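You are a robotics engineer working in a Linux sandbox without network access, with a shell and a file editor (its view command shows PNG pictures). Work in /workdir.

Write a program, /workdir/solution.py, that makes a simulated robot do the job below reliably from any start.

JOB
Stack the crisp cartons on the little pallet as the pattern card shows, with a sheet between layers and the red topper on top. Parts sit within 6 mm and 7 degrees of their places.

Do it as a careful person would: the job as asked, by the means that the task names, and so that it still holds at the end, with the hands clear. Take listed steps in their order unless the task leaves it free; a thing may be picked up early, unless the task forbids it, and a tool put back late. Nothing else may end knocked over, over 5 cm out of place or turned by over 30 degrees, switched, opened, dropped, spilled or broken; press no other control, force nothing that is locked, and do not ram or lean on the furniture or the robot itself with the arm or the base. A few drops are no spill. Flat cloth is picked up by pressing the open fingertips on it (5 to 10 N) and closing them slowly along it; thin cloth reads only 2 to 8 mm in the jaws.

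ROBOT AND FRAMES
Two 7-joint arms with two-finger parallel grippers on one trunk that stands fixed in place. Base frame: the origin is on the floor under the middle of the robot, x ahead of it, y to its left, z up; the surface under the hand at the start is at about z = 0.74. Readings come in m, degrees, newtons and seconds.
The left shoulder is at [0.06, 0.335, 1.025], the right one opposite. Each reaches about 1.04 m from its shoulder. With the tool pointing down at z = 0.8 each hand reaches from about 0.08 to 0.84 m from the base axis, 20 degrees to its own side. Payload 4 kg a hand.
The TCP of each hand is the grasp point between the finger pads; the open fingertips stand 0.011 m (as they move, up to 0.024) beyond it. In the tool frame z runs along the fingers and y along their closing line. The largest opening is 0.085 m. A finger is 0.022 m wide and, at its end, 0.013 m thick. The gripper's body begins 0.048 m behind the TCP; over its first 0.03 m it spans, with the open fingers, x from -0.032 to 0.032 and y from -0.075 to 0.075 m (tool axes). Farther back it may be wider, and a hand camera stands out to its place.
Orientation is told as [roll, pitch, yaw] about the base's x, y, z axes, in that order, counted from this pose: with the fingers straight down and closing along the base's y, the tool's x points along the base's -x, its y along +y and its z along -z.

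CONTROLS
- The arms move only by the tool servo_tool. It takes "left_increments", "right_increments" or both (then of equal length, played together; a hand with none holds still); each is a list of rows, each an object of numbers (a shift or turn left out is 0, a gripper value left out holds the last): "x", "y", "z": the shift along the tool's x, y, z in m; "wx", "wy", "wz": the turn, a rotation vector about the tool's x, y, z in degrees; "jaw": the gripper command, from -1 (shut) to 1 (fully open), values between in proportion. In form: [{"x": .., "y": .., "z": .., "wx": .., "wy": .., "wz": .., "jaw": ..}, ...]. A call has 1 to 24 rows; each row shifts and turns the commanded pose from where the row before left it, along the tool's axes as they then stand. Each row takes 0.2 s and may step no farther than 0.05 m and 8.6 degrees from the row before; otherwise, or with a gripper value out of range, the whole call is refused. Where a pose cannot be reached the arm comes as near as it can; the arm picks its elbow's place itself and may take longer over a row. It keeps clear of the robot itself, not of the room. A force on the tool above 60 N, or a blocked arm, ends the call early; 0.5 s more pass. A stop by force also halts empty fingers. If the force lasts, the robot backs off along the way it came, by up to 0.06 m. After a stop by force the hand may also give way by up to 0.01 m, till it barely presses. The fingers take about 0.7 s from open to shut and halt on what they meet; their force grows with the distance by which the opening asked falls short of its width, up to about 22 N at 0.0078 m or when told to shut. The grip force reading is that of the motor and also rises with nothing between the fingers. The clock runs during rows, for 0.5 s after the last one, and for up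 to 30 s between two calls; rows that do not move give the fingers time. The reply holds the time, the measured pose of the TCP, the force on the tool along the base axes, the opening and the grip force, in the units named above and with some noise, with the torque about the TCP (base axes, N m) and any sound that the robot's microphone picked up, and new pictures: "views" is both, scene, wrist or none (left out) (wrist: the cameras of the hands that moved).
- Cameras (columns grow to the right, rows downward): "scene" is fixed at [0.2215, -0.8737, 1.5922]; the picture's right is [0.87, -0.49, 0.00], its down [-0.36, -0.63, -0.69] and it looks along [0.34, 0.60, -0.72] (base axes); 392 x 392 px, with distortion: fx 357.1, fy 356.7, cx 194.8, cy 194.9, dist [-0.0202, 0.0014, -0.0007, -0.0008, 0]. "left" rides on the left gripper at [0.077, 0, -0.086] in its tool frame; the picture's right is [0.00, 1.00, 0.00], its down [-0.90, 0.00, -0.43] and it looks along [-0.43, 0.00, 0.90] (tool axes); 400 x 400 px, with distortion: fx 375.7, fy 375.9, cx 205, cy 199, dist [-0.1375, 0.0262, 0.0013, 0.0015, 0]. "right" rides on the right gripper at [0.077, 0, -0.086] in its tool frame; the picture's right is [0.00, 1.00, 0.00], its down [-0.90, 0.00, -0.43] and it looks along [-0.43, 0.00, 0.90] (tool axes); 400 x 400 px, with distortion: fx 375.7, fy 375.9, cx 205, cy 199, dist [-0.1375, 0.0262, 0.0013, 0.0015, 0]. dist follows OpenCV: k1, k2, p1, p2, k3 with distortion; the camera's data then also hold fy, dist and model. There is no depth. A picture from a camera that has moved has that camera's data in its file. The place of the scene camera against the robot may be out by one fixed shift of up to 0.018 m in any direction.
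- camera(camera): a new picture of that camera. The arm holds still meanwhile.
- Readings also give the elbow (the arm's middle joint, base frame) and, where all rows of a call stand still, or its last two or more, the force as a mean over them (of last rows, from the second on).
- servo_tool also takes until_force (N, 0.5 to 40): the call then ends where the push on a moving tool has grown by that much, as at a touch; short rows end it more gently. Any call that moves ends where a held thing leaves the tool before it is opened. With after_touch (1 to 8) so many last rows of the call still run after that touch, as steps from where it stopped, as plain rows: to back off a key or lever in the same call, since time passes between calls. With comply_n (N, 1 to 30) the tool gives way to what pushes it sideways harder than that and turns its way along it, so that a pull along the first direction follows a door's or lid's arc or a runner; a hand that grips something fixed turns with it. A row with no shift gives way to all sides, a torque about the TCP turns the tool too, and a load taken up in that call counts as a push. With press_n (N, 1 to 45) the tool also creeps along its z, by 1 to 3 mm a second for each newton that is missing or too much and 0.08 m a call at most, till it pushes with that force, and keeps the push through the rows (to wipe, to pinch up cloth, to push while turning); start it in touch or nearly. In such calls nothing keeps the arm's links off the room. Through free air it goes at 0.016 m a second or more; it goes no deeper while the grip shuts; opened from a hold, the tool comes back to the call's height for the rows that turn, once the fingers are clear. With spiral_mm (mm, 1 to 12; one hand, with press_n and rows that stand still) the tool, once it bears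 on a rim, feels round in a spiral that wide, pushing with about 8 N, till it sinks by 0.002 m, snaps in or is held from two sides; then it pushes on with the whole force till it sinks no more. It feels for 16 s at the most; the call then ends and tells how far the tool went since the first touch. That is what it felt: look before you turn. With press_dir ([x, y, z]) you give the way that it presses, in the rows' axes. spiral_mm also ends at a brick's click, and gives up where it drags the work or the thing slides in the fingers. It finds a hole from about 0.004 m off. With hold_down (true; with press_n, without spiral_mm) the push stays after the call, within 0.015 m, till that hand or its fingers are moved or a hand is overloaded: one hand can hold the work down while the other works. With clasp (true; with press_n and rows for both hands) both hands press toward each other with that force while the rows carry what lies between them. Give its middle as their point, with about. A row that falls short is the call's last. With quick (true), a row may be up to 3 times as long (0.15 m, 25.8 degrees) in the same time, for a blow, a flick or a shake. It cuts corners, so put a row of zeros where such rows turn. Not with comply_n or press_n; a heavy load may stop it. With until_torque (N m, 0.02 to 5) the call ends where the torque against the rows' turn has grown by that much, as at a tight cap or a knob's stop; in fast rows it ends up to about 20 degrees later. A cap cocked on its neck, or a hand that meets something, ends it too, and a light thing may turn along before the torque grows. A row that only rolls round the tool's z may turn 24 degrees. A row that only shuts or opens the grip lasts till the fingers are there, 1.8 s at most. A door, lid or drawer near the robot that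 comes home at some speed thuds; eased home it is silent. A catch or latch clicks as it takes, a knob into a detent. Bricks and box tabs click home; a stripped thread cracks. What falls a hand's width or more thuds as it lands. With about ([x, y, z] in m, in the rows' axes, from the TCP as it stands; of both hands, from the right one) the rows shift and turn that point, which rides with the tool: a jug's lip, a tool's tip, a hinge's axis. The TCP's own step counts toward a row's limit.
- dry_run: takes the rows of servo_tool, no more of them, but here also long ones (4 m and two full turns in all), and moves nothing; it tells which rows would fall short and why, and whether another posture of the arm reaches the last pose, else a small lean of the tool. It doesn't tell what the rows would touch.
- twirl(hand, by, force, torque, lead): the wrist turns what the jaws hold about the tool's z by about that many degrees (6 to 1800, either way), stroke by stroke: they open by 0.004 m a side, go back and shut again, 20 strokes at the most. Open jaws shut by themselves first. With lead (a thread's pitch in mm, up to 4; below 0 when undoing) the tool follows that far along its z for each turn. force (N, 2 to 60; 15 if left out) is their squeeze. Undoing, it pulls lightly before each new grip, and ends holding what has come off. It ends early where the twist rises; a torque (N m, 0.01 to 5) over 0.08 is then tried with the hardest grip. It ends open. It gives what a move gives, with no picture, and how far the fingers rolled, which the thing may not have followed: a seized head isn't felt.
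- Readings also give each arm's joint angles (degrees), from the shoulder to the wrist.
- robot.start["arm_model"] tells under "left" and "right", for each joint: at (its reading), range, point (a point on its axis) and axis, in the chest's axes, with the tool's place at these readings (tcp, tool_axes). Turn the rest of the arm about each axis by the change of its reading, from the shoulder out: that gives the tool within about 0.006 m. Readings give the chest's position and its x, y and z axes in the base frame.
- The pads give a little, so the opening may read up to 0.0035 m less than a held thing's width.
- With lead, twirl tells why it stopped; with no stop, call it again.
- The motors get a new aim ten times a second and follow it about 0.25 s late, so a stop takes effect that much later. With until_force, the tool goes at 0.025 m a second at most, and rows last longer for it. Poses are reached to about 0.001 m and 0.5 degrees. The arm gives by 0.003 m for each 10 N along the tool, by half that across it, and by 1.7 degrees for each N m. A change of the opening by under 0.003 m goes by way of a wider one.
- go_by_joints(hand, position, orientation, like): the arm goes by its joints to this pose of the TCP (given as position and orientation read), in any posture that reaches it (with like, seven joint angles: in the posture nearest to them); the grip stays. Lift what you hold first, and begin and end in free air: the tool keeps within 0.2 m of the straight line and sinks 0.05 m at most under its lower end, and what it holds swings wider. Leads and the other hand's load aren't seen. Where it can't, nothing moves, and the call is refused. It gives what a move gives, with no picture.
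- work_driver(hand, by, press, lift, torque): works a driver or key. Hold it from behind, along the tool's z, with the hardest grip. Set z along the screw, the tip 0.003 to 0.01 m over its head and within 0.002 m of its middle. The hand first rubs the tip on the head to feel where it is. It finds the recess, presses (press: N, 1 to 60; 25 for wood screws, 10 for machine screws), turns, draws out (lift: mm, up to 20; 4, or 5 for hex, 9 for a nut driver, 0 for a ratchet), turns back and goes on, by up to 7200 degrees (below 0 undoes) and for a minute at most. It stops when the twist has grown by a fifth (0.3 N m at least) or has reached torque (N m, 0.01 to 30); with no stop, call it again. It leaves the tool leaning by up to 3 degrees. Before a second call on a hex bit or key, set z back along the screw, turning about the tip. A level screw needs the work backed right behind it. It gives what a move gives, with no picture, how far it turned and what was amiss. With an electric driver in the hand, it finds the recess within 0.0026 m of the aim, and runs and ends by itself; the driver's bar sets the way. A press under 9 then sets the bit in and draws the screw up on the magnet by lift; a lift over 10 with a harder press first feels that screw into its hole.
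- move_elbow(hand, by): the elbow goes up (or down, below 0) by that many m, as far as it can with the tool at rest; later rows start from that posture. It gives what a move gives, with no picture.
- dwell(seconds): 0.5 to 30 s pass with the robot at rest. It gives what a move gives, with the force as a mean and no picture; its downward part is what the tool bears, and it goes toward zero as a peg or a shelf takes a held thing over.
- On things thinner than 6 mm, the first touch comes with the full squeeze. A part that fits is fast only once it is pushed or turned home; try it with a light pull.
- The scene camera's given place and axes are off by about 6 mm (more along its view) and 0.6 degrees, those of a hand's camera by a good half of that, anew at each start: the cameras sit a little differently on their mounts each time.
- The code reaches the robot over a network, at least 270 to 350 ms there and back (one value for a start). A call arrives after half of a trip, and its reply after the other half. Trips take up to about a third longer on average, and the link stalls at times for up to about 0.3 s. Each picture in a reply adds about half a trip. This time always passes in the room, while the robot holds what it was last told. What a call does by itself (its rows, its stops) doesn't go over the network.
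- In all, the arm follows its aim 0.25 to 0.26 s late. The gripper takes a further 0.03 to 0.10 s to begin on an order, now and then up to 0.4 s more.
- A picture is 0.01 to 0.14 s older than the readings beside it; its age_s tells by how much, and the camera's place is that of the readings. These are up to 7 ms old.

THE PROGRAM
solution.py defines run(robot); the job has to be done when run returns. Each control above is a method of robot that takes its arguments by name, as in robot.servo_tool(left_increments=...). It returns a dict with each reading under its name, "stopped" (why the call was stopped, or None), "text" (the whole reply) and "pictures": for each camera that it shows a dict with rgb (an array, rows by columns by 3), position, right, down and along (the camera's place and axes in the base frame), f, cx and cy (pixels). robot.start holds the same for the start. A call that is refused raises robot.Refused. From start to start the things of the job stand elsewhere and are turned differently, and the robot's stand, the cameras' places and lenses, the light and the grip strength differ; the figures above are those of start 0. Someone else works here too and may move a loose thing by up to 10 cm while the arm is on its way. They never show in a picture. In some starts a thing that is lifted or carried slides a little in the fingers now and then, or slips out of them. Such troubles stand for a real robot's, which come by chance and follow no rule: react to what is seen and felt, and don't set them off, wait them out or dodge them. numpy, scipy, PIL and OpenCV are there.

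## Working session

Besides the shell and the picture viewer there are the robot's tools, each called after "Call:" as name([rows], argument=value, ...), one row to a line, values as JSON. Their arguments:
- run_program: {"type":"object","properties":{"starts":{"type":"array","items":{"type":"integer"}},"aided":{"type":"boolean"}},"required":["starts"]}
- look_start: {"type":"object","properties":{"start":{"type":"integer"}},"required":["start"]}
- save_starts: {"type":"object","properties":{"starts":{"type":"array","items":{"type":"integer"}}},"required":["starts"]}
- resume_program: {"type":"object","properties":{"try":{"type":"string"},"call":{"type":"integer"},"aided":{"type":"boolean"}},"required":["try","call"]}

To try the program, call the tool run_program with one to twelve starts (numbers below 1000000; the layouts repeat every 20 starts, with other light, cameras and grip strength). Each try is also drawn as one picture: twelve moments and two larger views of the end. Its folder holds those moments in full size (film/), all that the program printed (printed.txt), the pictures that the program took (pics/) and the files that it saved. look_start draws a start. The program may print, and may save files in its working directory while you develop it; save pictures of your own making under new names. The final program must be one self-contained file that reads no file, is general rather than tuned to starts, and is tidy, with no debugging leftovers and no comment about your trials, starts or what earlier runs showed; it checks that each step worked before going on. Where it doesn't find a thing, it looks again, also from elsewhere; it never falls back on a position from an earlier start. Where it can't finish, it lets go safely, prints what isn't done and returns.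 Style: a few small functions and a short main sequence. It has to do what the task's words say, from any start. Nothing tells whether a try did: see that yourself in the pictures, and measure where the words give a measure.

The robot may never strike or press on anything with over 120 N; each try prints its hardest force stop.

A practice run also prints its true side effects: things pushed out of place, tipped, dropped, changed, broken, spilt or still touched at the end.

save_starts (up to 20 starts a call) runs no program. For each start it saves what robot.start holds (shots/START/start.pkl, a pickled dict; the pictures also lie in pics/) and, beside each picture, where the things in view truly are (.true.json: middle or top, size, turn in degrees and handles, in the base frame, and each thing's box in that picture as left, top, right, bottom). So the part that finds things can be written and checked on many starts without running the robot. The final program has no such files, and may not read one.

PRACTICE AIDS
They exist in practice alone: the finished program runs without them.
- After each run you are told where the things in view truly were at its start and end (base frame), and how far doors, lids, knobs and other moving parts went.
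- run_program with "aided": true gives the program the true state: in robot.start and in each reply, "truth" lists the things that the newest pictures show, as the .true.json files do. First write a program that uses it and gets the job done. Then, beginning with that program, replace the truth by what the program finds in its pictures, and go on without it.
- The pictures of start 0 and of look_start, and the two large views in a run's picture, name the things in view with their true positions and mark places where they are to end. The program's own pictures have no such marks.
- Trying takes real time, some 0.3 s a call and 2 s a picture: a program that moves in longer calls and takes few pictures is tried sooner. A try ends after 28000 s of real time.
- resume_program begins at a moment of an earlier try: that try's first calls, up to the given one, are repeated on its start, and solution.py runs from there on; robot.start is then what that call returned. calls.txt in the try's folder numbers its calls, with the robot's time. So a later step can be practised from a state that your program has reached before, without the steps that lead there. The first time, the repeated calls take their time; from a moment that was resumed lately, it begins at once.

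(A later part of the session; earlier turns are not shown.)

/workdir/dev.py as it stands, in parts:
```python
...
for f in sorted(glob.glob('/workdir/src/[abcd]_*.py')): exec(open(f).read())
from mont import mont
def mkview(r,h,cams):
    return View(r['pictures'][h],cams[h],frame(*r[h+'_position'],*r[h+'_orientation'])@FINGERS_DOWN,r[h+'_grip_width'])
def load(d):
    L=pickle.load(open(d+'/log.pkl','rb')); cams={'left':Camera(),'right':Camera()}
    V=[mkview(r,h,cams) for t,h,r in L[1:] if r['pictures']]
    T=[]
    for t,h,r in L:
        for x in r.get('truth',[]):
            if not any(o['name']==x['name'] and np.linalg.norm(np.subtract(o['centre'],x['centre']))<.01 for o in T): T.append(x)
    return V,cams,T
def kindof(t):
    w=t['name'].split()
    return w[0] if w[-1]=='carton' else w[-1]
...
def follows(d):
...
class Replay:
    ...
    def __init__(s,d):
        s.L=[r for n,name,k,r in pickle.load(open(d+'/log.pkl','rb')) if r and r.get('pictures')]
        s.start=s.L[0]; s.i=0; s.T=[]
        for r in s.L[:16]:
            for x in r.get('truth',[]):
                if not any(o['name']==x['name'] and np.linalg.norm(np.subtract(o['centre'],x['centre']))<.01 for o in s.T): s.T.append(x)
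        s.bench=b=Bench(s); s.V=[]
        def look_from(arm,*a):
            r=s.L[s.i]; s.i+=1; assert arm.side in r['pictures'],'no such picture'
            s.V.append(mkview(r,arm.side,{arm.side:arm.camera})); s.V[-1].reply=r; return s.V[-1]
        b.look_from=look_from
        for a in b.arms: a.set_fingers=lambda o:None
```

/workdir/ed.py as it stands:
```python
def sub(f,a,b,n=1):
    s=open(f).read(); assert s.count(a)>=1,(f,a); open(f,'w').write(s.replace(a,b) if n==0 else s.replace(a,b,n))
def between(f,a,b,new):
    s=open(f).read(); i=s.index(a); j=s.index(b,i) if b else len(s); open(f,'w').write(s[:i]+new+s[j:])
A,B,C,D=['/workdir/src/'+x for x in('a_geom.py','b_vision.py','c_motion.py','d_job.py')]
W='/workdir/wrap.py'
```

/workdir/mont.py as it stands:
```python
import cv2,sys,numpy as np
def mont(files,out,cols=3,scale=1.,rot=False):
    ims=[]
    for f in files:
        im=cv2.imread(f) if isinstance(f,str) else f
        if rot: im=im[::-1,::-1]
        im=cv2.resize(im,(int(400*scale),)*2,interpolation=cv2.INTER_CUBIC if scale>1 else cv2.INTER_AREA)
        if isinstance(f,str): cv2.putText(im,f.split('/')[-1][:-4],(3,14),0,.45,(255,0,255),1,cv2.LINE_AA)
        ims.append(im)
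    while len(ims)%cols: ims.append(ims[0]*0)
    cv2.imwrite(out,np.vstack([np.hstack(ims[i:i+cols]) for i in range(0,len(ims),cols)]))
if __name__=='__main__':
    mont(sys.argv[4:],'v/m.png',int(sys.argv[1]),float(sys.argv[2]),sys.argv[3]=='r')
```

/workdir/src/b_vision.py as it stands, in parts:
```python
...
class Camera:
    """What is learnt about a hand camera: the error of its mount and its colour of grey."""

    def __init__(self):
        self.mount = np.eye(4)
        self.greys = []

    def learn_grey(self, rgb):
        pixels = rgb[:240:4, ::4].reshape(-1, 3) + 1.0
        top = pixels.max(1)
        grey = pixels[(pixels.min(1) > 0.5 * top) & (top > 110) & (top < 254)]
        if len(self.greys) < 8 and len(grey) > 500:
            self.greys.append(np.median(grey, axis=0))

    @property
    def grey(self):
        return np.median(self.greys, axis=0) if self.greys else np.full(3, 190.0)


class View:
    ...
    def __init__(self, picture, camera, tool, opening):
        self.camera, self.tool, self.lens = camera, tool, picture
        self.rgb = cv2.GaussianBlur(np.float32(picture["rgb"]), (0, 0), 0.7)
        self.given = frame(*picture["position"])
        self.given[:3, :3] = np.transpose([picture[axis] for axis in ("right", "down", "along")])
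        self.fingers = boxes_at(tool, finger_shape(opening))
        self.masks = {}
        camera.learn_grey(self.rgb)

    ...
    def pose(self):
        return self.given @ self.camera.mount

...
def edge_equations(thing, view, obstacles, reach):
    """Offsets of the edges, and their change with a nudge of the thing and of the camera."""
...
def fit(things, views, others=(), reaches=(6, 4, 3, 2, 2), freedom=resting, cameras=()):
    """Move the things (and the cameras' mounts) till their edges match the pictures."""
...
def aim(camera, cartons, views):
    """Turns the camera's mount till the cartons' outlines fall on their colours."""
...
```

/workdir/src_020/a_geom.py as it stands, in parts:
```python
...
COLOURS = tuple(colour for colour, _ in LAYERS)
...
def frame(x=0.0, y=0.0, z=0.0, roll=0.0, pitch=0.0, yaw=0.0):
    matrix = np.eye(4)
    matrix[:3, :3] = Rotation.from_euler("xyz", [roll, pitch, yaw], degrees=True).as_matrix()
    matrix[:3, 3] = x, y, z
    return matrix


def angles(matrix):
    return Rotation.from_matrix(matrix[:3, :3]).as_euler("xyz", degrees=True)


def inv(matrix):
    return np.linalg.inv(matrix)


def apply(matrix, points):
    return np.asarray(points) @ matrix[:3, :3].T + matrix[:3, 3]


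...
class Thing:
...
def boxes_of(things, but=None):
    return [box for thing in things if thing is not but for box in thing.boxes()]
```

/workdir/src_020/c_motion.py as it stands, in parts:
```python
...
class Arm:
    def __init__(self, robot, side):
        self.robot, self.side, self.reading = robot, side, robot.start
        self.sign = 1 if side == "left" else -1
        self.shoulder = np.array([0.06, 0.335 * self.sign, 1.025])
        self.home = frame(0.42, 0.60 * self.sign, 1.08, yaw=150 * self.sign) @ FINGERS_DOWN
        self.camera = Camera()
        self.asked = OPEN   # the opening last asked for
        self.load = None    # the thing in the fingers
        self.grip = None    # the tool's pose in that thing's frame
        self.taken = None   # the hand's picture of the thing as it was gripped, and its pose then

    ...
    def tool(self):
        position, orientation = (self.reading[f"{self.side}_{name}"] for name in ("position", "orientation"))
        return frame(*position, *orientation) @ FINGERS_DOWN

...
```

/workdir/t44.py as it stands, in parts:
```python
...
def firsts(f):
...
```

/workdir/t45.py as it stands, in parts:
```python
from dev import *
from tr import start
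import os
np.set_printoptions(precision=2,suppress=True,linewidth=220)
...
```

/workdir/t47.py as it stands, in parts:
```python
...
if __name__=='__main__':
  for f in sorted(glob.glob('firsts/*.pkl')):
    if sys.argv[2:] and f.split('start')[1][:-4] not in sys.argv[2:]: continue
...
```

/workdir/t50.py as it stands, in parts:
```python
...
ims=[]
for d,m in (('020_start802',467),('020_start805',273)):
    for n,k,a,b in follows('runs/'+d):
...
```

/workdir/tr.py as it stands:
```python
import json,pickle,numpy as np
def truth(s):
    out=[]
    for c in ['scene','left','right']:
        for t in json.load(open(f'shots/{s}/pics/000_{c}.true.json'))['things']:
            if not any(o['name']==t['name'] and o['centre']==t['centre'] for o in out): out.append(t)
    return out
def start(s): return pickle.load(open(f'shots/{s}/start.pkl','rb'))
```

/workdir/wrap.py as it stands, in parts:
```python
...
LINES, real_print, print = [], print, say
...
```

View /workdir/v/m.png

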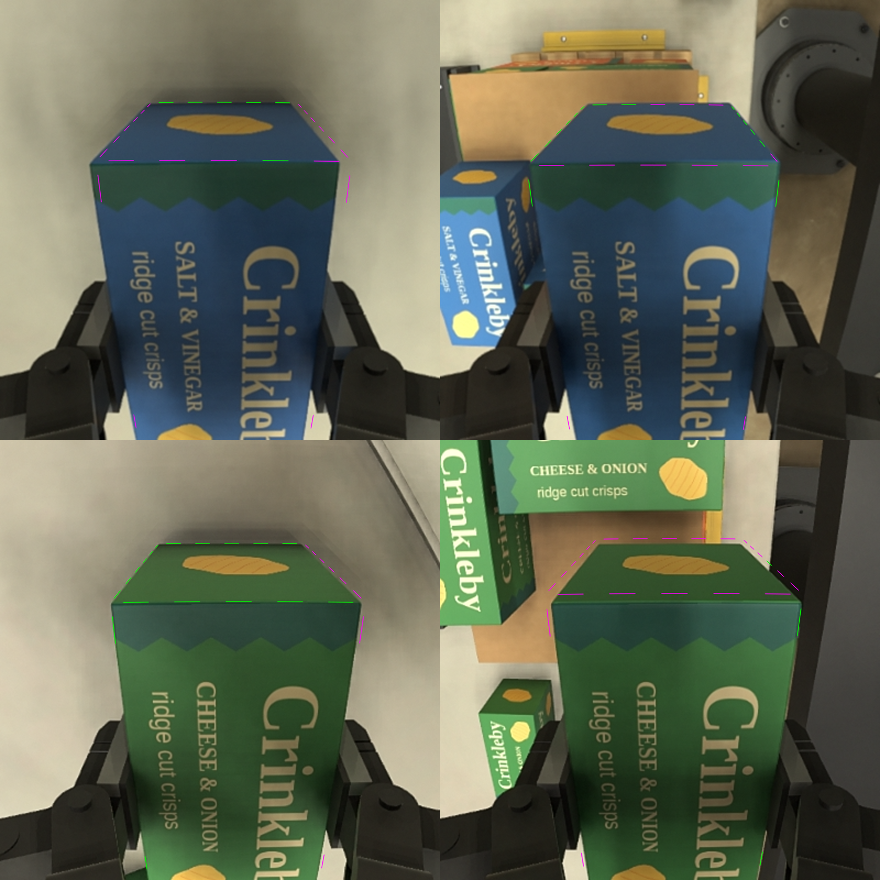

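```bash
cd /workdir && export OMP_NUM_THREADS=1 && cat > t51.py <<'E'
from dev import *
np.set_printoptions(precision=2,suppress=True,linewidth=220)
for d in ('020_start802','020_start805','020_start806'):
    L=[(n,r) for n,name,k,r in pickle.load(open('runs/%s/log.pkl'%d,'rb')) if r and r.get('pictures')]
    for side in ('right','left'):
        E=[]
        for n,r in L:
            if side in r['pictures']:
                v=mkview(r,side,{side:Camera()}); e=inv(v.tool)@v.given
                E.append(np.r_[e[:3,3]*1e3,angles(e@frame(yaw=-90))])
        E=np.array(E); print(d,side,E.mean(0),'sd',E.std(0),'range',np.ptp(E,axis=0))
    F=[]
    for n,k,a,b in follows('runs/'+d):
        h=list(b.reply['pictures'])[0]
        T=[x for x in b.reply['truth'] if kindof(x)==k['kind'] and np.linalg.norm(np.subtract(x['centre'],b.reply[h+'_position']))<.06]
        if not T: continue
        c=np.array(T[0]['centre']); R=k['before'][:3,:3]
        cam=b.pose@inv(a.pose)@k['then']
        F.append(np.r_[(k['before'][:3,3]-c)@R,(k['after'][:3,3]-c)@R,(cam[:3,3]-c)@R]*1e3)
    F=np.array(F); print('  before/after/by camera rms',np.sqrt(np.median(F**2,0)), np.abs(F).max(0))
E
python3 t51.py
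```

```text
020_start802 right [ 76.85   0.26 -85.09   0.03 -25.48  -0.03] sd [0.54 0.64 0.14 0.07 0.1  0.04] range [2.01 2.42 0.62 0.27 0.3  0.18]
020_start802 left [ 76.73   0.28 -84.69   0.01 -25.52  -0.02] sd [0.58 0.77 0.15 0.08 0.07 0.05] range [2.29 2.52 0.67 0.3  0.25 0.19]
  before/after/by camera rms [0.26 0.21 0.3  0.85 0.57 0.29 0.6  0.66 0.31] [1.51 0.59 6.8  6.41 2.18 2.83 1.63 2.25 7.27]
020_start805 right [ 76.51   0.03 -85.02  -0.02 -25.49  -0.1 ] sd [0.68 0.58 0.18 0.04 0.04 0.04] range [2.41 1.79 0.99 0.19 0.15 0.17]
020_start805 left [ 76.68  -0.41 -84.57  -0.02 -25.47  -0.1 ] sd [0.86 0.57 0.16 0.05 0.03 0.04] range [2.51 1.7  0.64 0.17 0.13 0.16]
  before/after/by camera rms [0.73 0.25 0.3  0.67 0.92 0.29 0.55 0.85 0.24] [ 1.82  0.62  0.94 10.76  1.74  2.78  1.69  1.82  0.71]
020_start806 right [ 76.76   0.32 -84.98  -0.01 -25.47  -0.01] sd [0.72 0.52 0.17 0.04 0.04 0.04] range [2.31 1.97 0.87 0.19 0.18 0.17]
020_start806 left [ 76.57   0.34 -84.55   0.03 -25.49  -0.02] sd [0.45 1.05 0.17 0.04 0.04 0.03] range [1.6  2.9  0.53 0.12 0.12 0.09]
  before/after/by camera rms [0.46 0.27 0.24 0.41 0.42 0.27 0.47 0.36 0.28] [1.38 0.69 1.24 1.38 1.7  0.84 1.13 1.79 0.7 ]
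```

```bash
cd /workdir && export OMP_NUM_THREADS=1 && cat > t52.py <<'E'
from dev import *
np.set_printoptions(precision=2,suppress=True,linewidth=220)
for d in ('020_start802','020_start805','020_start806','020_start800'):
    L=[(n,r) for n,name,k,r in pickle.load(open('runs/%s/log.pkl'%d,'rb')) if r and r.get('pictures')]
    for side in ('right','left'):
        A=[];Y=[];Rr=[]
        for n,r in L:
            if side in r['pictures']:
                v=mkview(r,side,{side:Camera()}); R=v.tool[:3,:3]
                A.append(np.hstack([R,np.eye(3)])); Y.append((v.given[:3,3]-apply(v.tool,(.077,0,-.086)))*1e3)
        A=np.vstack(A); Y=np.concatenate(Y); x=np.linalg.lstsq(A,Y,rcond=None)[0]
        print(d,side,'tool',x[:3],'base',x[3:],'resid',(Y-A@x).reshape(-1,3).std(0))
E
python3 t52.py
```

```text
020_start802 right tool [-0.2   0.03 -0.07] base [ 0.72 -0.41 -0.99] resid [0.17 0.15 0.13]
020_start802 left tool [-0.15 -0.02 -1.48] base [-0.96 -0.22 -2.79] resid [0.17 0.15 0.15]
020_start805 right tool [-0.19 -0.02 -0.41] base [-0.44 -0.8  -1.4 ] resid [0.16 0.16 0.16]
020_start805 left tool [-0.17 -0.06 -0.89] base [-0.29  1.04 -2.33] resid [0.14 0.11 0.16]
020_start806 right tool [-0.17 -0.01  0.1 ] base [ 0.57 -0.72 -0.92] resid [0.15 0.17 0.17]
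020_start806 left tool [-0.12 -0.1   0.41] base [-1.24  0.18 -1.04] resid [0.12 0.11 0.17]
020_start800 right tool [-0.21 -0.01  1.51] base [0.26 0.79 0.62] resid [0.16 0.15 0.15]
020_start800 left tool [-0.24  0.04 10.28] base [ 0.47 -0.91  8.92] resid [0.17 0.15 0.13]
```

```bash
cd /workdir && export OMP_NUM_THREADS=1 && python3 - <<'E'
from ed import *
sub(B,'''    """What is learnt about a hand camera: the error of its mount and its colour of grey."""

    def __init__(self):
        self.mount = np.eye(4)
''','''    """A hand camera: its place on the tool, and what is learnt of its mount's error and its colour of grey."""

    def __init__(self, place):
        self.place, self.mount = place, np.eye(4)
''')
sub(B,'self.given = frame(*picture["position"])','self.given = frame(*apply(tool, camera.place))')
sub(C,'self.camera = Camera()','self.camera = Camera(apply(inv(self.tool), robot.start["pictures"][side]["position"]))')
sub('dev.py','from mont import mont\n','from mont import mont\nCamera.__init__.__defaults__=((.0768,0,-.085),)\n')
sub('dev.py','s.start=s.L[0]; s.i=0','from tr import start\n        s.start=start(0); s.i=0')
E
cat > t53.py <<'E'
from t47 import *
import t44
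for f in sorted(glob.glob('firsts/*.pkl')):
    if f.split('start')[1][:-4] not in sys.argv[1:]: continue
    out=[]
    for mode in (0,1):
        V,cams,things=firsts(f); cameras=list(cams.values())
        if mode==0:
            for v in V: v.given[:3,3]=v.lens['position']
        true=[t for t in things if t.kind in COLOURS]; C=[Thing(t.kind,t.pose) for t in true]
        for c in cameras: aim(c,C,V)
        fit(C,V,reaches=(6,5,4,3,2,2),cameras=cameras)
        E=np.array([(c.place-t.place)[:2]*1e3 for c,t in zip(C,true)])
        off=np.concatenate([edge_equations(c,v,boxes_of(C,but=c),2)[0] for c in C for v in V])
        out.append('rms %.2f max %.2f px %.3f'%(np.sqrt((E**2).sum(1).mean()),np.linalg.norm(E,axis=1).max(),np.nanmedian(np.abs(off))))
    print(f[7:-4],*out,sep=' | ',flush=True)
E
time python3 t53.py 800 802 805 806 753 2044 2047 808
```

```text
019_start753 | rms 1.01 max 1.29 px 0.173 | rms 0.67 max 1.09 px 0.175
020_start800 | rms 1.23 max 1.86 px 0.204 | rms 0.50 max 0.92 px 0.194
020_start802 | rms 1.16 max 1.87 px 0.192 | rms 0.90 max 1.17 px 0.160
020_start805 | rms 0.80 max 1.14 px 0.177 | rms 0.52 max 0.80 px 0.164
020_start806 | rms 0.97 max 1.36 px 0.231 | rms 0.44 max 0.72 px 0.159
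020_start808 | rms 1.05 max 1.72 px 0.183 | rms 0.62 max 1.06 px 0.157
026_start2044 | rms 1.39 max 1.84 px 0.234 | rms 0.60 max 0.91 px 0.174
026_start2047 | rms 1.40 max 1.80 px 0.232 | rms 0.95 max 1.30 px 0.206
real	2m28.858s
user	2m28.363s
sys	0m2.591s
```

```bash
cd /workdir && ls && wc -l src/*.py && cat build.py && cat t50.py
```

```text
an1.py
build.py
cl.py
dev.py
e1.py
e2.py
e3.py
e4.py
e5.py
e6.py
ed.py
fallen.pkl
fallen0.pkl
firsts
fit1.pkl
joints.pkl
lg.sh
mont.py
mv.py
pics
runs
shots
solution.py
src
src_011
src_013
src_015
src_017
src_019
src_020
src_old
start0
t1.py
t10.py
t11.py
t12.py
t13.py
t14.py
t15.py
t16.py
t17.py
t18.py
t19.py
t2.py
t20.py
t21.py
t22.py
t23.py
t24.py
t25.py
t26.py
t27.py
t28.py
t29.py
t3.py
t30.py
t31.py
t32.py
t33.py
t34.py
t35.py
t36.py
t37.py
t38.py
t39.py
t4.py
t40.py
t41.py
t42.py
t43.py
t44.py
t45.py
t46.py
t47.py
t48.py
t49.py
t5.py
t50.py
t51.py
t52.py
t53.py
t6.py
t7.py
t8.py
t9.py
tr.py
v
wrap.py
  185 src/a_geom.py
  468 src/b_vision.py
  304 src/c_motion.py
  521 src/d_job.py
 1478 total
import glob,sys
s=''.join(open(f).read() for f in sorted(glob.glob('/workdir/src/[a-z]_*.py')))
if 'dev' in sys.argv: s+=open('/workdir/wrap.py').read()+''.join('\n'+a for a in sys.argv[2:])+'\n'
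open('/workdir/solution.py','w').write(s); compile(s,'solution.py','exec'); print(s.count('\n'),'lines')
from dev import *
np.set_printoptions(precision=2,suppress=True,linewidth=220)
ims=[]
for d,m in (('020_start802',467),('020_start805',273)):
    for n,k,a,b in follows('runs/'+d):
        if n==m:
            t=Thing(k['kind'],k['before'])
            ims+=[draw(a,[Thing(k['kind'],k['then'])]),draw(b,[t])]
            for r in (a.reply,b.reply):
                h=list(r['pictures'])[0]
                print(r[h+'_position'],r[h+'_orientation'],r[h+'_grip_width'],r[h+'_gripper_force'],[(x['centre'],x['yaw'],x['tilt']) for x in r['truth'] if kindof(x)==k['kind'] and np.linalg.norm(np.subtract(x['centre'],r[h+'_position']))<.06])
mont(ims,'v/m.png',2,1.1)
```

```bash
cd /workdir && cat src/a_geom.py src/b_vision.py
```

```text
"""Stack the crisp cartons on the pallet as the pattern card shows.

Everything is found with the hand cameras: colours give rough places, and a fit of each thing's
edges gives exact ones (and the error of the cameras' mounts). Lengths are in m, angles in degrees.
"""
import itertools
from collections import namedtuple
from contextlib import suppress
from functools import lru_cache, partial

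import cv2
import numpy as np
from scipy import ndimage
from scipy.optimize import differential_evolution, linear_sum_assignment
from scipy.spatial.transform import Rotation

TABLE = 0.74
CARTON = np.array([0.1036, 0.0494, 0.066])
SHEET = np.array([0.158, 0.158, 0.003])
PALLET_HEIGHT = 0.032
RACK_HEIGHT = 0.04
TOPPER_PLATE = 0.0203
TOPPER_HEIGHT = 0.071
SKIRT = 0.0185    # how far the topper slips down over the top layer

# The pattern card: pinwheels of four, bottom to top; the middle one is mirrored.
LAYERS = (("orange", 1), ("green", -1), ("blue", 1))
COLOURS = tuple(colour for colour, _ in LAYERS)
PINWHEEL = (0.0275, 0.0548)

# Boxes (middle, size) in each thing's own frame.
SHAPES = {colour: [((0, 0, 0), CARTON)] for colour in COLOURS}
SHAPES["sheet"] = [((0, 0, 0), SHEET)]
SHAPES["pallet"] = [((0, 0.0355 * i, 0), (0.170, 0.028, 0)) for i in range(-2, 3)]
SHAPES["rack"] = [((0, y, RACK_HEIGHT / 2), (0.16, 0.006, RACK_HEIGHT)) for y in (-0.035, -0.025, 0.025, 0.035)]
SHAPES["topper"] = [((0, 0, TOPPER_PLATE / 2), (0.172, 0.172, TOPPER_PLATE)),
                    ((0, 0, (TOPPER_HEIGHT + TOPPER_PLATE) / 2),
                     (0.140, 0.014, TOPPER_HEIGHT - TOPPER_PLATE))]

FINGERS_DOWN = np.diag([-1.0, 1.0, -1.0, 1.0])


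# ---------------------------------------------------------------- geometry

def frame(x=0.0, y=0.0, z=0.0, roll=0.0, pitch=0.0, yaw=0.0):
    matrix = np.eye(4)
    matrix[:3, :3] = Rotation.from_euler("xyz", [roll, pitch, yaw], degrees=True).as_matrix()
    matrix[:3, 3] = x, y, z
    return matrix


def angles(matrix):
    return Rotation.from_matrix(matrix[:3, :3]).as_euler("xyz", degrees=True)


def inv(matrix):
    return np.linalg.inv(matrix)


def apply(matrix, points):
    return np.asarray(points) @ matrix[:3, :3].T + matrix[:3, 3]


def nudged(matrix, twist):
    """The frame after a shift and a turn (radians) along its own axes."""
    step = frame(*twist[:3])
    step[:3, :3] = Rotation.from_rotvec(twist[3:]).as_matrix()
    return matrix @ step


def shifted(matrix, x=0.0, y=0.0, z=0.0):
    return frame(x, y, z) @ matrix


def backed(tool, way):
    return tool @ frame(z=-way)


def boxes_at(pose, shape):
    """Boxes as (frame, half size)."""
    boxes = []
    for middle, size in shape:
        at = pose.copy()
        at[:3, 3] = apply(pose, middle)
        boxes.append((at, np.array(size) / 2))
    return boxes


def box_edges(shape, spacing):
    """Short pieces of all edges of these boxes: middles, spans and the ways their faces look."""
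    middles, spans, faces = [], [], []
    for middle, size in shape:
        for axis in np.flatnonzero(size):
            count = int(np.ceil(size[axis] / spacing))
            steps = [np.unique([-side / 2, side / 2]) for side in size]
            steps[axis] = ((np.arange(count) + 0.5) / count - 0.5) * size[axis]
            for point in itertools.product(*steps):
                middles.append(np.add(middle, point))
                spans.append(np.eye(3)[axis] * size[axis] / count)
                faces.append(np.where(np.less(point, 0), -1, 1) * (np.arange(3) != axis))
    return np.array(middles), np.array(spans), np.array(faces)


def box_faces(size, spacing):
    """Patches of a box's faces: their middles, and their outward normals times their areas."""
    middles, areas = [], []
    for axis, side in itertools.product(range(3), (-1, 1)):
        counts = np.where(np.arange(3) == axis, 1, np.ceil(np.divide(size, spacing)))
        steps = [((np.arange(count) + 0.5) / count - 0.5) * length for count, length in zip(counts, size)]
        steps[axis] = [side * size[axis] / 2]
        middles += itertools.product(*steps)
        areas += [side * np.eye(3)[axis] * np.prod(size / counts) / size[axis]] * int(counts.prod())
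    return np.array(middles), np.array(areas)


def distance(points, boxes):
    """Distance of each point from the nearest box, below zero inside."""
    nearest = np.full(np.shape(points)[:-1], 1.0)
    for at, half in boxes:
        out = np.abs((points - at[:3, 3]) @ at[:3, :3]) - half
        gap = np.linalg.norm(np.maximum(out, 0), axis=-1) + np.minimum(out.max(-1), 0)
        nearest = np.minimum(nearest, gap)
    return nearest


def hidden(eye, points, boxes, grow):
    """Which points lie behind one of the boxes, seen from the eye."""
    result = np.zeros(len(points), bool)
    rays = points - eye
    end = 1 - 4 * max(grow, 0) / np.linalg.norm(rays, axis=1)
    for at, half in boxes:
        start = ((eye - at[:3, 3]) @ at[:3, :3])[:, None]
        rate = at[:3, :3].T @ rays.T + 1e-12
        reach = np.maximum(half + grow, 0)[:, None]
        one, other = (-reach - start) / rate, (reach - start) / rate
        enter, leave = np.minimum(one, other).max(0), np.maximum(one, other).min(0)
        result |= (enter < leave) & (enter < end) & (leave > 0)
    return result


def fingertip(opening):
    """How far the fingertips stand beyond the TCP."""
    return np.sqrt(0.0575 ** 2 - (opening / 2 - 0.0055) ** 2) - 0.033


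def finger_shape(opening):
    tip, shape = fingertip(opening), []
    for side in (-1, 1):
        shape += [((0, side * (opening / 2 + 0.0065), tip - 0.019), (0.022, 0.013, 0.038)),
                  ((0, side * (opening / 2 + 0.018), tip - 0.067), (0.038, 0.032, 0.054))]
    return shape


def hand_shape(opening):
    return finger_shape(opening) + [
        ((0, 0, -0.095), (0.076, 0.130, 0.070)),        # gripper body
        ((0, 0, -0.240), (0.096, 0.096, 0.240)),        # wrist
        ((0.072, 0, -0.096), (0.064, 0.036, 0.048)),    # camera
        ((0.060, 0, -0.152), (0.040, 0.096, 0.036)),    # housing above the camera
        ((-0.048, 0, -0.100), (0.024, 0.030, 0.040))]   # plug


EDGES = {kind: box_edges(shape, 0.012) for kind, shape in SHAPES.items()}


class Thing:
    def __init__(self, kind, pose):
        self.kind, self.pose = kind, pose
        self.shape = SHAPES[kind]
        self.tried = []    # the grips that have been tried on it

    @property
    def place(self):
        return self.pose[:3, 3]

    def boxes(self):
        return boxes_at(self.pose, self.shape)

    def edges(self):
        return apply(self.pose, EDGES[self.kind][0])


def boxes_of(things, but=None):
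    return [box for thing in things if thing is not but for box in thing.boxes()]


# ---------------------------------------------------------------- seeing

# Hue, saturation and brightness (against the table's) after white balance.
TINTS = {"orange": ((9, 26), (0.30, 1), (0.2, 9)), "green": ((95, 190), (0.16, 1), (0.15, 9)),
         "blue": ((200, 235), (0.25, 1), (0.15, 9)), "band": ((150, 200), (0.16, 1), (0.15, 9)),
         "topper": ((-12, 8), (0.40, 1), (0.2, 9)), "sheet": ((23, 34), (0.34, 0.58), (0.2, 1.15)),
         "pallet": ((27, 50), (0.12, 0.42), (0.85, 9))}
EDGE_CONTRAST = 3.0
STILL_THERE = 0.58                         # the share of a known thing's edges that must be borne out
BLANK = 0.05                               # the busyness under which a surface bears no print
SLIDE = (0.025, 0.002, 0.03, 0, 0.5, 0)    # how far a held thing is followed (m and radians)
BENCH = ((0.12, 0.82), (-0.85, 0.55))      # the part of the table that is searched
CELL = 0.003
FINGER_ROW = 300                           # below it, the open fingers take up much of the picture


class Camera:
    """A hand camera: its place on the tool, and what is learnt of its mount's error and its colour of grey."""

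    def __init__(self, place):
        self.place, self.mount = place, np.eye(4)
        self.greys = []

    def learn_grey(self, rgb):
        pixels = rgb[:240:4, ::4].reshape(-1, 3) + 1.0
        top = pixels.max(1)
        grey = pixels[(pixels.min(1) > 0.5 * top) & (top > 110) & (top < 254)]
        if len(self.greys) < 8 and len(grey) > 500:
            self.greys.append(np.median(grey, axis=0))

    @property
    def grey(self):
        return np.median(self.greys, axis=0) if self.greys else np.full(3, 190.0)


class View:
    """One picture of a hand camera."""

    def __init__(self, picture, camera, tool, opening):
        self.camera, self.tool, self.lens = camera, tool, picture
        self.rgb = cv2.GaussianBlur(np.float32(picture["rgb"]), (0, 0), 0.7)
        self.given = frame(*apply(tool, camera.place))
        self.given[:3, :3] = np.transpose([picture[axis] for axis in ("right", "down", "along")])
        self.fingers = boxes_at(tool, finger_shape(opening))
        self.masks = {}
        camera.learn_grey(self.rgb)

    @property
    def pose(self):
        return self.given @ self.camera.mount

    def project(self, points):
        local = apply(inv(self.pose), points)
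        depth = np.maximum(local[..., 2], 1e-3)
        x, y = np.clip(local[..., 0] / depth, -1.2, 1.2), np.clip(local[..., 1] / depth, -1.2, 1.2)
        k1, k2, p1, p2, k3 = self.lens["dist"]
        r2 = x * x + y * y
        radial = 1 + r2 * (k1 + r2 * (k2 + r2 * k3))
        u = x * radial + 2 * p1 * x * y + p2 * (r2 + 2 * x * x)
        v = y * radial + 2 * p2 * x * y + p1 * (r2 + 2 * y * y)
        return np.stack([self.lens["f"] * u + self.lens["cx"],
                         self.lens["fy"] * v + self.lens["cy"]], -1)

    def shows(self, points, obstacles=()):
        pixels, eye = self.project(points), self.pose[:3, 3]
        seen = ((pixels > 4) & (pixels < np.array(self.rgb.shape[1::-1]) - 5)).all(1)
        low = seen & (pixels[:, 1] > self.lens["cy"])
        seen[low] = ~hidden(eye, 2 * points[low] - eye, self.fingers, 0.001)
        seen[seen] = ~hidden(eye, points[seen], obstacles, 0.0007)
        return seen

    def tinted(self, name):
        """Where the picture has this tint, or may have it under a glare that cuts off red and green."""
        low, high = np.transpose(TINTS[name])
        cut, found = self.rgb > 248, False
        for glare in (0, 0.12, 0.24):
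            hsv = cv2.cvtColor(np.float32(self.rgb * (1 + cut * (glare, glare / 2, 0)) / self.camera.grey),
                               cv2.COLOR_RGB2HSV)
            hsv[..., 0] = (hsv[..., 0] + 30) % 360 - 30
            found = found | ((hsv >= low) & (hsv <= high)).all(-1)
        return found & ~cut.all(-1)

    def mask(self, kind):
        """Where the picture has this kind's colour; a carton's print counts as carton."""
        if kind not in self.masks:
            mask = self.tinted(kind)
            if kind in COLOURS:
                mask = ndimage.binary_closing(np.pad(mask | self.tinted("band"), 3, "edge"),
                                              iterations=2)[3:-3, 3:-3]
                mask = ndimage.binary_fill_holes(mask)
            elif kind == "sheet":
                mask = ndimage.maximum_filter(mask, 3)    # seen edge-on, it is only a line
            self.masks[kind] = np.float32(mask)
        return self.masks[kind]


def sample(image, pixels):
    flat = np.float32(pixels).reshape(-1, 2)
    padded = np.pad(flat, ((0, 512 - len(flat) % 512), (0, 0))).reshape(-1, 512, 2)
    values = cv2.remap(image, padded, None, cv2.INTER_LINEAR, borderMode=cv2.BORDER_REPLICATE)
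    return values.reshape(-1, *image.shape[2:])[:len(flat)].reshape(*pixels.shape[:-1], *image.shape[2:])


def visible_edges(thing, view, obstacles):
    middles, spans, faces = EDGES[thing.kind]
    rays = apply(inv(thing.pose), view.pose[:3, 3]) - middles
    middles, spans = apply(thing.pose, middles), spans @ thing.pose[:3, :3].T
    keep = view.shows(middles) & ((rays * faces).max(1) > 0.07 * np.linalg.norm(rays, axis=1))
    if thing.kind == "sheet":
        keep &= middles[:, 2] > TABLE + RACK_HEIGHT
    keep[keep] = ~hidden(view.pose[:3, 3], middles[keep], thing.boxes(), -0.0002)
    for end in (-0.35, 0.35):
        keep[keep] = view.shows((middles + end * spans)[keep], obstacles)
    keep &= np.linalg.norm(view.project(middles + spans) - view.project(middles), axis=1) > 3
    return middles[keep], spans[keep]


def edge_offsets(view, middles, spans, reach):
    """Normals of the edge pieces in the picture, and how far along them a real edge lies."""
    along = view.project(middles[:, None] + np.linspace(-0.35, 0.35, 5)[:, None] * spans[:, None])
    normals = (along[:, -1] - along[:, 0]) @ [[0, 1], [-1, 0]]
    normals /= np.linalg.norm(normals, axis=1, keepdims=True)
    steps = np.arange(-reach - 1, reach + 1.1, 0.5)
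    profile = sample(view.rgb, along[:, :, None] + steps[:, None] * normals[:, None, None]).mean(1)
    slope = np.linalg.norm(profile[:, 2:] - profile[:, :-2], axis=-1)
    before, here, after, steps = slope[:, :-2], slope[:, 1:-1], slope[:, 2:], steps[2:-2]
    peaks = (here >= before) & (here > after) & (here > EDGE_CONTRAST)
    best = (np.arange(len(here)), (peaks * np.sqrt(here) * np.exp(-(steps / reach) ** 2)).argmax(1))
    fine = (after - before)[best] / np.maximum((2 * here - before - after)[best], 1e-6)
    return normals, np.where(peaks[best], steps[best[1]] + 0.25 * fine, np.nan)


def edge_equations(thing, view, obstacles, reach):
    """Offsets of the edges, and their change with a nudge of the thing and of the camera."""
    middles, spans = visible_edges(thing, view, obstacles)
    if len(middles) == 0:
        return np.zeros(0), np.zeros((0, 6)), np.zeros((0, 6))
    zoom = max(1, 0.25 / np.linalg.norm(view.pose[:3, 3] - thing.place))
    normals, offsets = edge_offsets(view, middles, spans, round(2 * reach * zoom) / 2)
    normals, offsets = normals / zoom, offsets / zoom
    moved = view.project(middles[:, None] + 1e-5 * np.eye(3)) - view.project(middles)[:, None]
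    pull = np.einsum("nij,nj->ni", moved, normals) / 1e-5
    rates = []
    for pose in (thing.pose, view.pose):
        local = pull @ pose[:3, :3]
        rates.append(np.hstack([local, np.cross(apply(inv(pose), middles), local)]))
    return offsets, rates[0], -rates[1]


def resting(thing):
    """The nudges that keep a thing on its support: two shifts and a turn about the vertical."""
    axes = thing.pose[:3, :3]
    return np.transpose([[*axes[0], 0, 0, 0], [*axes[1], 0, 0, 0], [0, 0, 0, *axes[2]]])


def gripped(thing):
    """The nudges that the fingers leave to a held thing."""
    return np.eye(6)[:, [0, 1, 2, 4]]


def free(thing):
    return np.eye(6)


def sideways(thing):
    """The shift by which the fingers give way."""
    return np.eye(6)[:, [1]]


def fit(things, views, others=(), reaches=(6, 4, 3, 2, 2), freedom=resting, cameras=()):
    """Move the things (and the cameras' mounts) till their edges match the pictures."""
    for reach in reaches:
        ways = [freedom(thing) for thing in things]
        starts = np.cumsum([0] + [way.shape[1] for way in ways] + [6] * len(cameras))
< truncated lines 361-364 >
...    if np.linalg.norm(other.place - thing.place) < 0.3]
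            obstacles = boxes_of(near, but=thing)
            for view in views:
                offset, by_thing, by_camera = edge_equations(thing, view, obstacles, reach)
                row = np.zeros((len(offset), starts[-1]))
                row[:, starts[i]:starts[i + 1]] = by_thing @ ways[i]
                if view.camera in cameras:
                    first = starts[len(things) + cameras.index(view.camera)]
                    row[:, first:first + 6] = by_camera
                rows.append(row[np.isfinite(offset)])
                offsets.append(offset[np.isfinite(offset)])
        step = np.split(robust_solve(np.vstack(rows), np.concatenate(offsets), reach / 4), starts[1:])
        for thing, way, part in zip(things, ways, step):
            thing.pose = nudged(thing.pose, way @ part)
        for camera, part in zip(cameras, step[len(things):]):
            camera.mount = nudged(camera.mount, part)


def silhouette(view, things):
    covered = np.zeros(view.rgb.shape[:2], np.float32)
    for thing in things:
        points = thing.edges()
        if view.shows(points).any():
            cv2.fillConvexPoly(covered, cv2.convexHull(np.int32(view.project(points) + 0.5)), 1)
    return covered


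def aim(camera, cartons, views):
    """Turns the camera's mount till the cartons' outlines fall on their colours."""
    scores, reach = 0, 18
    for view, colour in itertools.product(views, COLOURS):
        if view.camera is camera:
            model = silhouette(view, [thing for thing in cartons if thing.kind == colour])
            scores += cv2.matchTemplate(view.mask(colour), model[reach:-reach, reach:-reach], cv2.TM_CCORR)
    down, right = np.subtract(np.unravel_index(scores.argmax(), scores.shape), reach) / views[0].lens["f"]
    camera.mount = nudged(camera.mount, (0, 0, 0, down, -right, 0))


def robust_solve(rows, offsets, scale):
    step, damping = np.zeros(rows.shape[1]), 2000 * np.eye(rows.shape[1])
    for width in (4 * scale, 2 * scale, scale, scale):
        weighted = rows.T / (1 + ((offsets - rows @ step) / width) ** 2)
        step = np.linalg.solve(weighted @ rows + damping, weighted @ offsets)
    return step


def support(thing, views, others):
    """The visible edge pieces that the pictures bear out: their lead over the rest, and their share."""
    if thing.kind == "sheet" and len(views) > 1 and blankness(thing, views, others) < 0.25:
        return -np.inf, 0
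    obstacles = boxes_of(others, but=thing)
    offsets = np.concatenate([edge_equations(thing, view, obstacles, 2.5)[0] for view in views])
    hits = np.sum(np.abs(np.nan_to_num(offsets, nan=9)) < 1.3)
    return 2 * hits - len(offsets), hits / max(len(offsets), 10)


def busyness(view, lines):
    """How much the colour changes from point to point along each of these lines."""
    shades = np.log(sample(view.rgb, view.project(lines)) + 10)
    return np.linalg.norm(np.diff(shades, axis=1), axis=-1).mean(1)


def blankness(sheet, views, others):
    """The share of the sheet's face that is seen to be blank, less the share seen to bear print."""
    grid = np.meshgrid(np.linspace(-0.06, 0.06, 48), np.linspace(-0.06, 0.06, 7), 0)
    lines = apply(sheet.pose, np.stack(grid, -1).reshape(-1, 16, 3))
    obstacles, votes = boxes_of(others, but=sheet), np.zeros(len(lines))
    for view in views:
        ray = view.pose[:3, 3] - sheet.place
        seen = view.shows(lines[:, ::5].reshape(-1, 3), obstacles).reshape(-1, 4).all(1)
        votes += seen * np.sign(BLANK - busyness(view, lines)) * (ray @ sheet.pose[:3, 2]) ** 2 / (ray @ ray)
    return np.sign(votes).mean()


def edge_field(view):
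    """How clearly the picture has an edge near each pixel, and which way (as a doubled angle)."""
    dx, dy = (cv2.Sobel(view.rgb, -1, *order) / 8 for order in ((1, 0), (0, 1)))
    field = np.dstack([(dx * dx - dy * dy).sum(-1), 2 * (dx * dy).sum(-1)])
    return cv2.GaussianBlur(field / ((dx * dx + dy * dy).sum(-1, keepdims=True) + 30), (0, 0), 2.5)


def after_nudges(thing, points, twists):
    """Where these points of the thing would be after each of the nudges."""
    return apply(thing.pose, points @ Rotation.from_rotvec(-twists[:, 3:]).as_matrix() + twists[:, None, :3])


def edge_matches(thing, views, others, twists):
    """How well the thing's edges match the pictures after each of these nudges."""
    scores = np.zeros(len(twists))
    for view in views:
        middles, spans = visible_edges(thing, view, boxes_of(others, but=thing))
        if len(middles):
            ends = [apply(inv(thing.pose), middles + end * spans) for end in (0, 0.1)]
            here, ahead = (view.project(after_nudges(thing, end, twists)) for end in ends)
            across = 2 * np.arctan2(*np.moveaxis(ahead - here, -1, 0))
            field = sample(edge_field(view), here)
            scores += (field[..., 0] * np.cos(across) - field[..., 1] * np.sin(across)).sum(1)
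    return scores


def locate(thing, views, others, freedom=resting, spread=(0.02, 0.02, 0.3)):
    """Fits the thing, if need be after a search round its supposed pose.

    Gives the share of its visible edges that the pictures bear out."""
    others = [other for other in others if other is not thing]

    def trial(pose):
        twin = Thing(thing.kind, pose)
        fit([twin], views, others, (4, 3, 2, 2), freedom)
        return *support(twin, views, others), twin.pose

    trials = [trial(thing.pose)]
    if trials[0][0] < 22 or trials[0][1] < 0.85:
        nudges = np.random.default_rng(0).uniform(-1, 1, (12000 // len(views), len(spread)))
        twists = nudges * spread @ freedom(thing).T
        scores = edge_matches(thing, views, others, twists)
        for _ in range(6 if len(views) < 3 else 2):
            best = scores.argmax()
            trials.append(trial(nudged(thing.pose, twists[best])))
            scores[np.abs(nudges - nudges[best])[:, [0, -2, -1]].max(1) < 0.15] = -np.inf
    _, share, thing.pose = max(trials, key=lambda result: result[0])
    return share


def print_of(view, blur):
    """The picture's print, without slow changes of light and sheen."""
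    return cv2.GaussianBlur(view.rgb, (0, 0), blur) - cv2.GaussianBlur(view.rgb, (0, 0), 3 * blur)


def follow_slide(thing, then, pose_then, now):
    """Moves a held thing till its print looks now as it did then. Gives how alike they are."""
    middle, size = thing.shape[-1]
    grid = np.meshgrid(np.linspace(-0.44, 0.44, 36), np.linspace(-0.37, 0.37, 16), 0.5)
    points = middle + np.stack(grid, -1).reshape(-1, 3) * size
    pixels = then.project(apply(pose_then, points))
    shown = np.maximum(pixels, now.project(apply(thing.pose, points)))[:, 1] < 350
    points, pixels = points[shown], pixels[shown]
    random, centre = np.random.default_rng(0), points.mean(0)
    for scale in 0.6 ** np.arange(8):
        twists = random.uniform(-scale, scale, (5000 if scale == 1 else 500, 6)) * SLIDE
        twists[0] = 0
        twists[:, :3] += centre - Rotation.from_rotvec(twists[:, 3:]).apply(centre)
        known = sample(print_of(then, 2 + 7 * scale), pixels)
        seen = sample(print_of(now, 2 + 7 * scale), now.project(after_nudges(thing, points, twists)))
        known, seen = known - known.mean(0), seen - seen.mean(1, keepdims=True)
        alike = (known * seen).sum((1, 2)) / np.sqrt((known ** 2).sum() * (seen ** 2).sum((1, 2)) + 1)
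        thing.pose = nudged(thing.pose, twists[alike.argmax()])
    return alike.max()


def follow_edges(thing, then, pose_then, now):
    """Moves a held thing without print as its edges have moved. Gives how well they fit now."""
    first = Thing(thing.kind, pose_then)
    locate(first, [then], [], gripped, (0.004, 0.003, 0.004, 0.03))
    bias = inv(pose_then) @ first.pose
    thing.pose = thing.pose @ bias
    fit([thing], [now], [], (8, 5), sideways)
    share = locate(thing, [now], [], gripped, (0.02, 0.001, 0.025, 0.3))
    thing.pose = thing.pose @ inv(bias)
    return share


def bench_grid(height):
    xs, ys = (np.arange(low, high, CELL) for low, high in BENCH)
    return np.stack(np.meshgrid(xs, ys, [height], indexing="ij"), -1)[:, :, 0]


def colour_map(kind, views, height, others):
    """On a level plane over the bench: the share of the views that see this kind's colour."""
    grid = bench_grid(height)
    points = grid.reshape(-1, 3)
    votes, voters = np.zeros(len(points)), np.zeros(len(points))
    tall = [(at, half) for at, half in boxes_of(others)
            if at[2, 3] + np.abs(at[2, :3]) @ half > height + 0.01]
    for view in views:
        seen = view.shows(points, tall)
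        votes[seen] += sample(view.mask(kind), view.project(points[seen]))
        voters += seen
    return np.float32((votes / (voters + 0.1)) ** 2).reshape(grid.shape[:2])


def outline_kernel(thing):
    """Positive on the thing's footprint, negative on a rim round it."""
    span = np.arange(-45, 46) * CELL
    points = np.stack(np.meshgrid(span, span, [0], indexing="ij"), -1)[:, :, 0]
    columns = [(shifted(at, z=-at[2, 3]), half + np.abs(at[2, :3])) for at, half in thing.boxes()]
    gap = distance(points, columns)
    inside, rim = gap < CELL / 2, (gap >= CELL / 2) & (gap < 0.014)
    return np.float32(inside / inside.sum() - rim / rim.sum())


def guesses(kind, lie, height, views, others, count):
    """The likeliest places for a thing that lies like this, by its colour at this height."""
    colours, yaws = colour_map(kind, views, height, others), np.arange(0, 180, 5)
    scores = np.array([cv2.filter2D(colours, -1, outline_kernel(Thing(kind, frame(yaw=yaw) @ lie)),
                                    borderType=cv2.BORDER_CONSTANT) for yaw in yaws])
    best, found = scores.max(0), []
    best[distance(bench_grid(height), boxes_of(others)) < 0.002] = 0
    while len(found) < count and best.max() > 0.15:
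        i, j = np.unravel_index(best.argmax(), best.shape)
        at = frame(BENCH[0][0] + i * CELL, BENCH[1][0] + j * CELL, yaw=yaws[scores[:, i, j].argmax()])
        found.append(Thing(kind, at @ lie))
        best[distance(bench_grid(height), found[-1].boxes()) < 0.024] = 0
    return found


def evidence(kind, view, others):
    """For each pixel: whether it speaks for a further thing of this kind, and how far one can see."""
    score = view.mask(kind) * (2 - 0.9 * silhouette(view, [other for other in others if other.kind == kind])) - 1
    score[[0, -1]] = score[:, [0, -1]] = score[FINGER_ROW:] = 0
    depths = [np.where(silhouette(view, [other]), np.linalg.norm(other.place - view.pose[:3, 3]), 2) for other in others]
    return cv2.GaussianBlur(score, (0, 0), 1.5, borderType=cv2.BORDER_REPLICATE), np.float32(np.min(depths, 0))


def apparent_sizes(view, points, areas):
    rays = view.pose[:3, 3] - points
    return np.maximum((rays * areas).sum(-1), 0) / (rays * rays).sum(-1) ** 1.5


def coverage(thing, scored, obstacles, twists):
    """The sum of the pixels' scores within the thing's outline, after each of these nudges."""
    middle, size = thing.shape[0]
    patches, areas = box_faces(size, max(size) / 5)
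    points = after_nudges(thing, patches + middle, twists)
    areas = after_nudges(thing, patches + middle + areas, twists) - points
    total = 10 * np.minimum(np.minimum(points[..., 2] - TABLE, distance(points, obstacles)).min(1), 0)
    for view, score, depth in scored:
        pixels = view.project(points)
        seen = np.linalg.norm(points - view.pose[:3, 3], axis=-1) < sample(depth, pixels)
        total += (apparent_sizes(view, points, areas) * sample(score, pixels) * seen).sum(1)
    return total


def strays(kind, views, others, count):
    """The likeliest poses for a thing that has fallen and may lie in any way."""
    scored = [(view, *evidence(kind, view, others)) for view in views]
    grid = np.stack([bench_grid(height)[::4, ::4] for height in TABLE + np.arange(0.01, 0.26, 0.012)])
    seen = sum(sample(score, view.project(grid)) for view, score, _ in scored)
    likely = ndimage.gaussian_filter(np.maximum(seen, 0) * (distance(grid, boxes_of(others)) > 0), 2)
    for seed in range(count):
        thing = Thing(kind, frame(*grid.reshape(-1, 3)[likely.argmax()]))
        likely[np.linalg.norm(grid - thing.place, axis=-1) < 0.03] = 0
        near = [entry for entry in scored if entry[0].shows(thing.place + 0.05 * (np.eye(3) - 0.4)).any()]
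        obstacles = boxes_of(other for other in others if np.linalg.norm(other.place - thing.place) < 0.17)
        best = differential_evolution(
            lambda twists: -coverage(thing, near, obstacles, twists.T), [(-0.06, 0.06)] * 3 + [(-1.7, 1.7)] * 3,
            maxiter=30, popsize=25, recombination=0.9, mutation=(0.3, 0.9), tol=0, polish=False,
            seed=seed, updating="deferred", vectorized=True)
        pose = nudged(thing.pose, best.x)
        if pose[2, 2] < 0:
            pose = pose @ frame(z=2 * thing.shape[0][0][2], roll=180)
        for turn in (frame(), frame(roll=90) if kind in COLOURS else frame(yaw=90)):
            find = Thing(kind, pose @ turn)
            fit([find], views, others, (10, 8, 6, 5), free)
            yield locate(find, views, others, free, (0.008,) * 3 + (0.1,) * 3), find


def lettering(carton, views, others):
    """Above zero if the carton's bold name is where it should be: on its top and high on its sides."""
    along, across = np.linspace(-0.025, 0.025, 20)[:, None] * (1, 0, 0), np.linspace(-1, 1, 5)[:, None, None]
    strips = {1: np.vstack([0.005 * across + height for height in (0.0155, -0.0155)]) * (0, 0, 1),
              2: 0.015 * across * (0, 1, 0)}
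    total = 0
    for view, axis, side in itertools.product(views, strips, (-1, 1)):
        normal = side * np.eye(3)[axis]
        lines = apply(carton.pose, along + strips[axis] + normal * CARTON / 2)
        ray = apply(inv(carton.pose), view.pose[:3, 3]) - normal * CARTON / 2
        facing = ray @ normal / np.linalg.norm(ray) - 0.3
        if facing > 0 and view.shows(lines.reshape(-1, 3), boxes_of(others, but=carton)).all():
            busy = busyness(view, lines) + 0.001
            ratio = busy[:5].mean() / busy[5:].mean() if axis == 1 else (busy.mean() / BLANK) ** side
            total += np.log(ratio) * (facing / (ray @ ray)) ** 2
    return total


def still_there(thing, views, others):
    """Whether the pictures bear out a known thing; its pose is brought up to date."""
    for _ in range(6):
        before, share = thing.place, locate(thing, views, others)
        if share > 0.9 or np.linalg.norm(thing.place - before) < 0.008:
            break
    if share > STILL_THERE:
        face_up(thing, views, others)
    return share > STILL_THERE


def face_up(thing, views, others):
    """A carton's outline doesn't tell its top from its bottom; its print does."""
    if thing.kind in COLOURS and lettering(thing, views, others) < -1:
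        thing.pose = thing.pose @ frame(roll=180)
```

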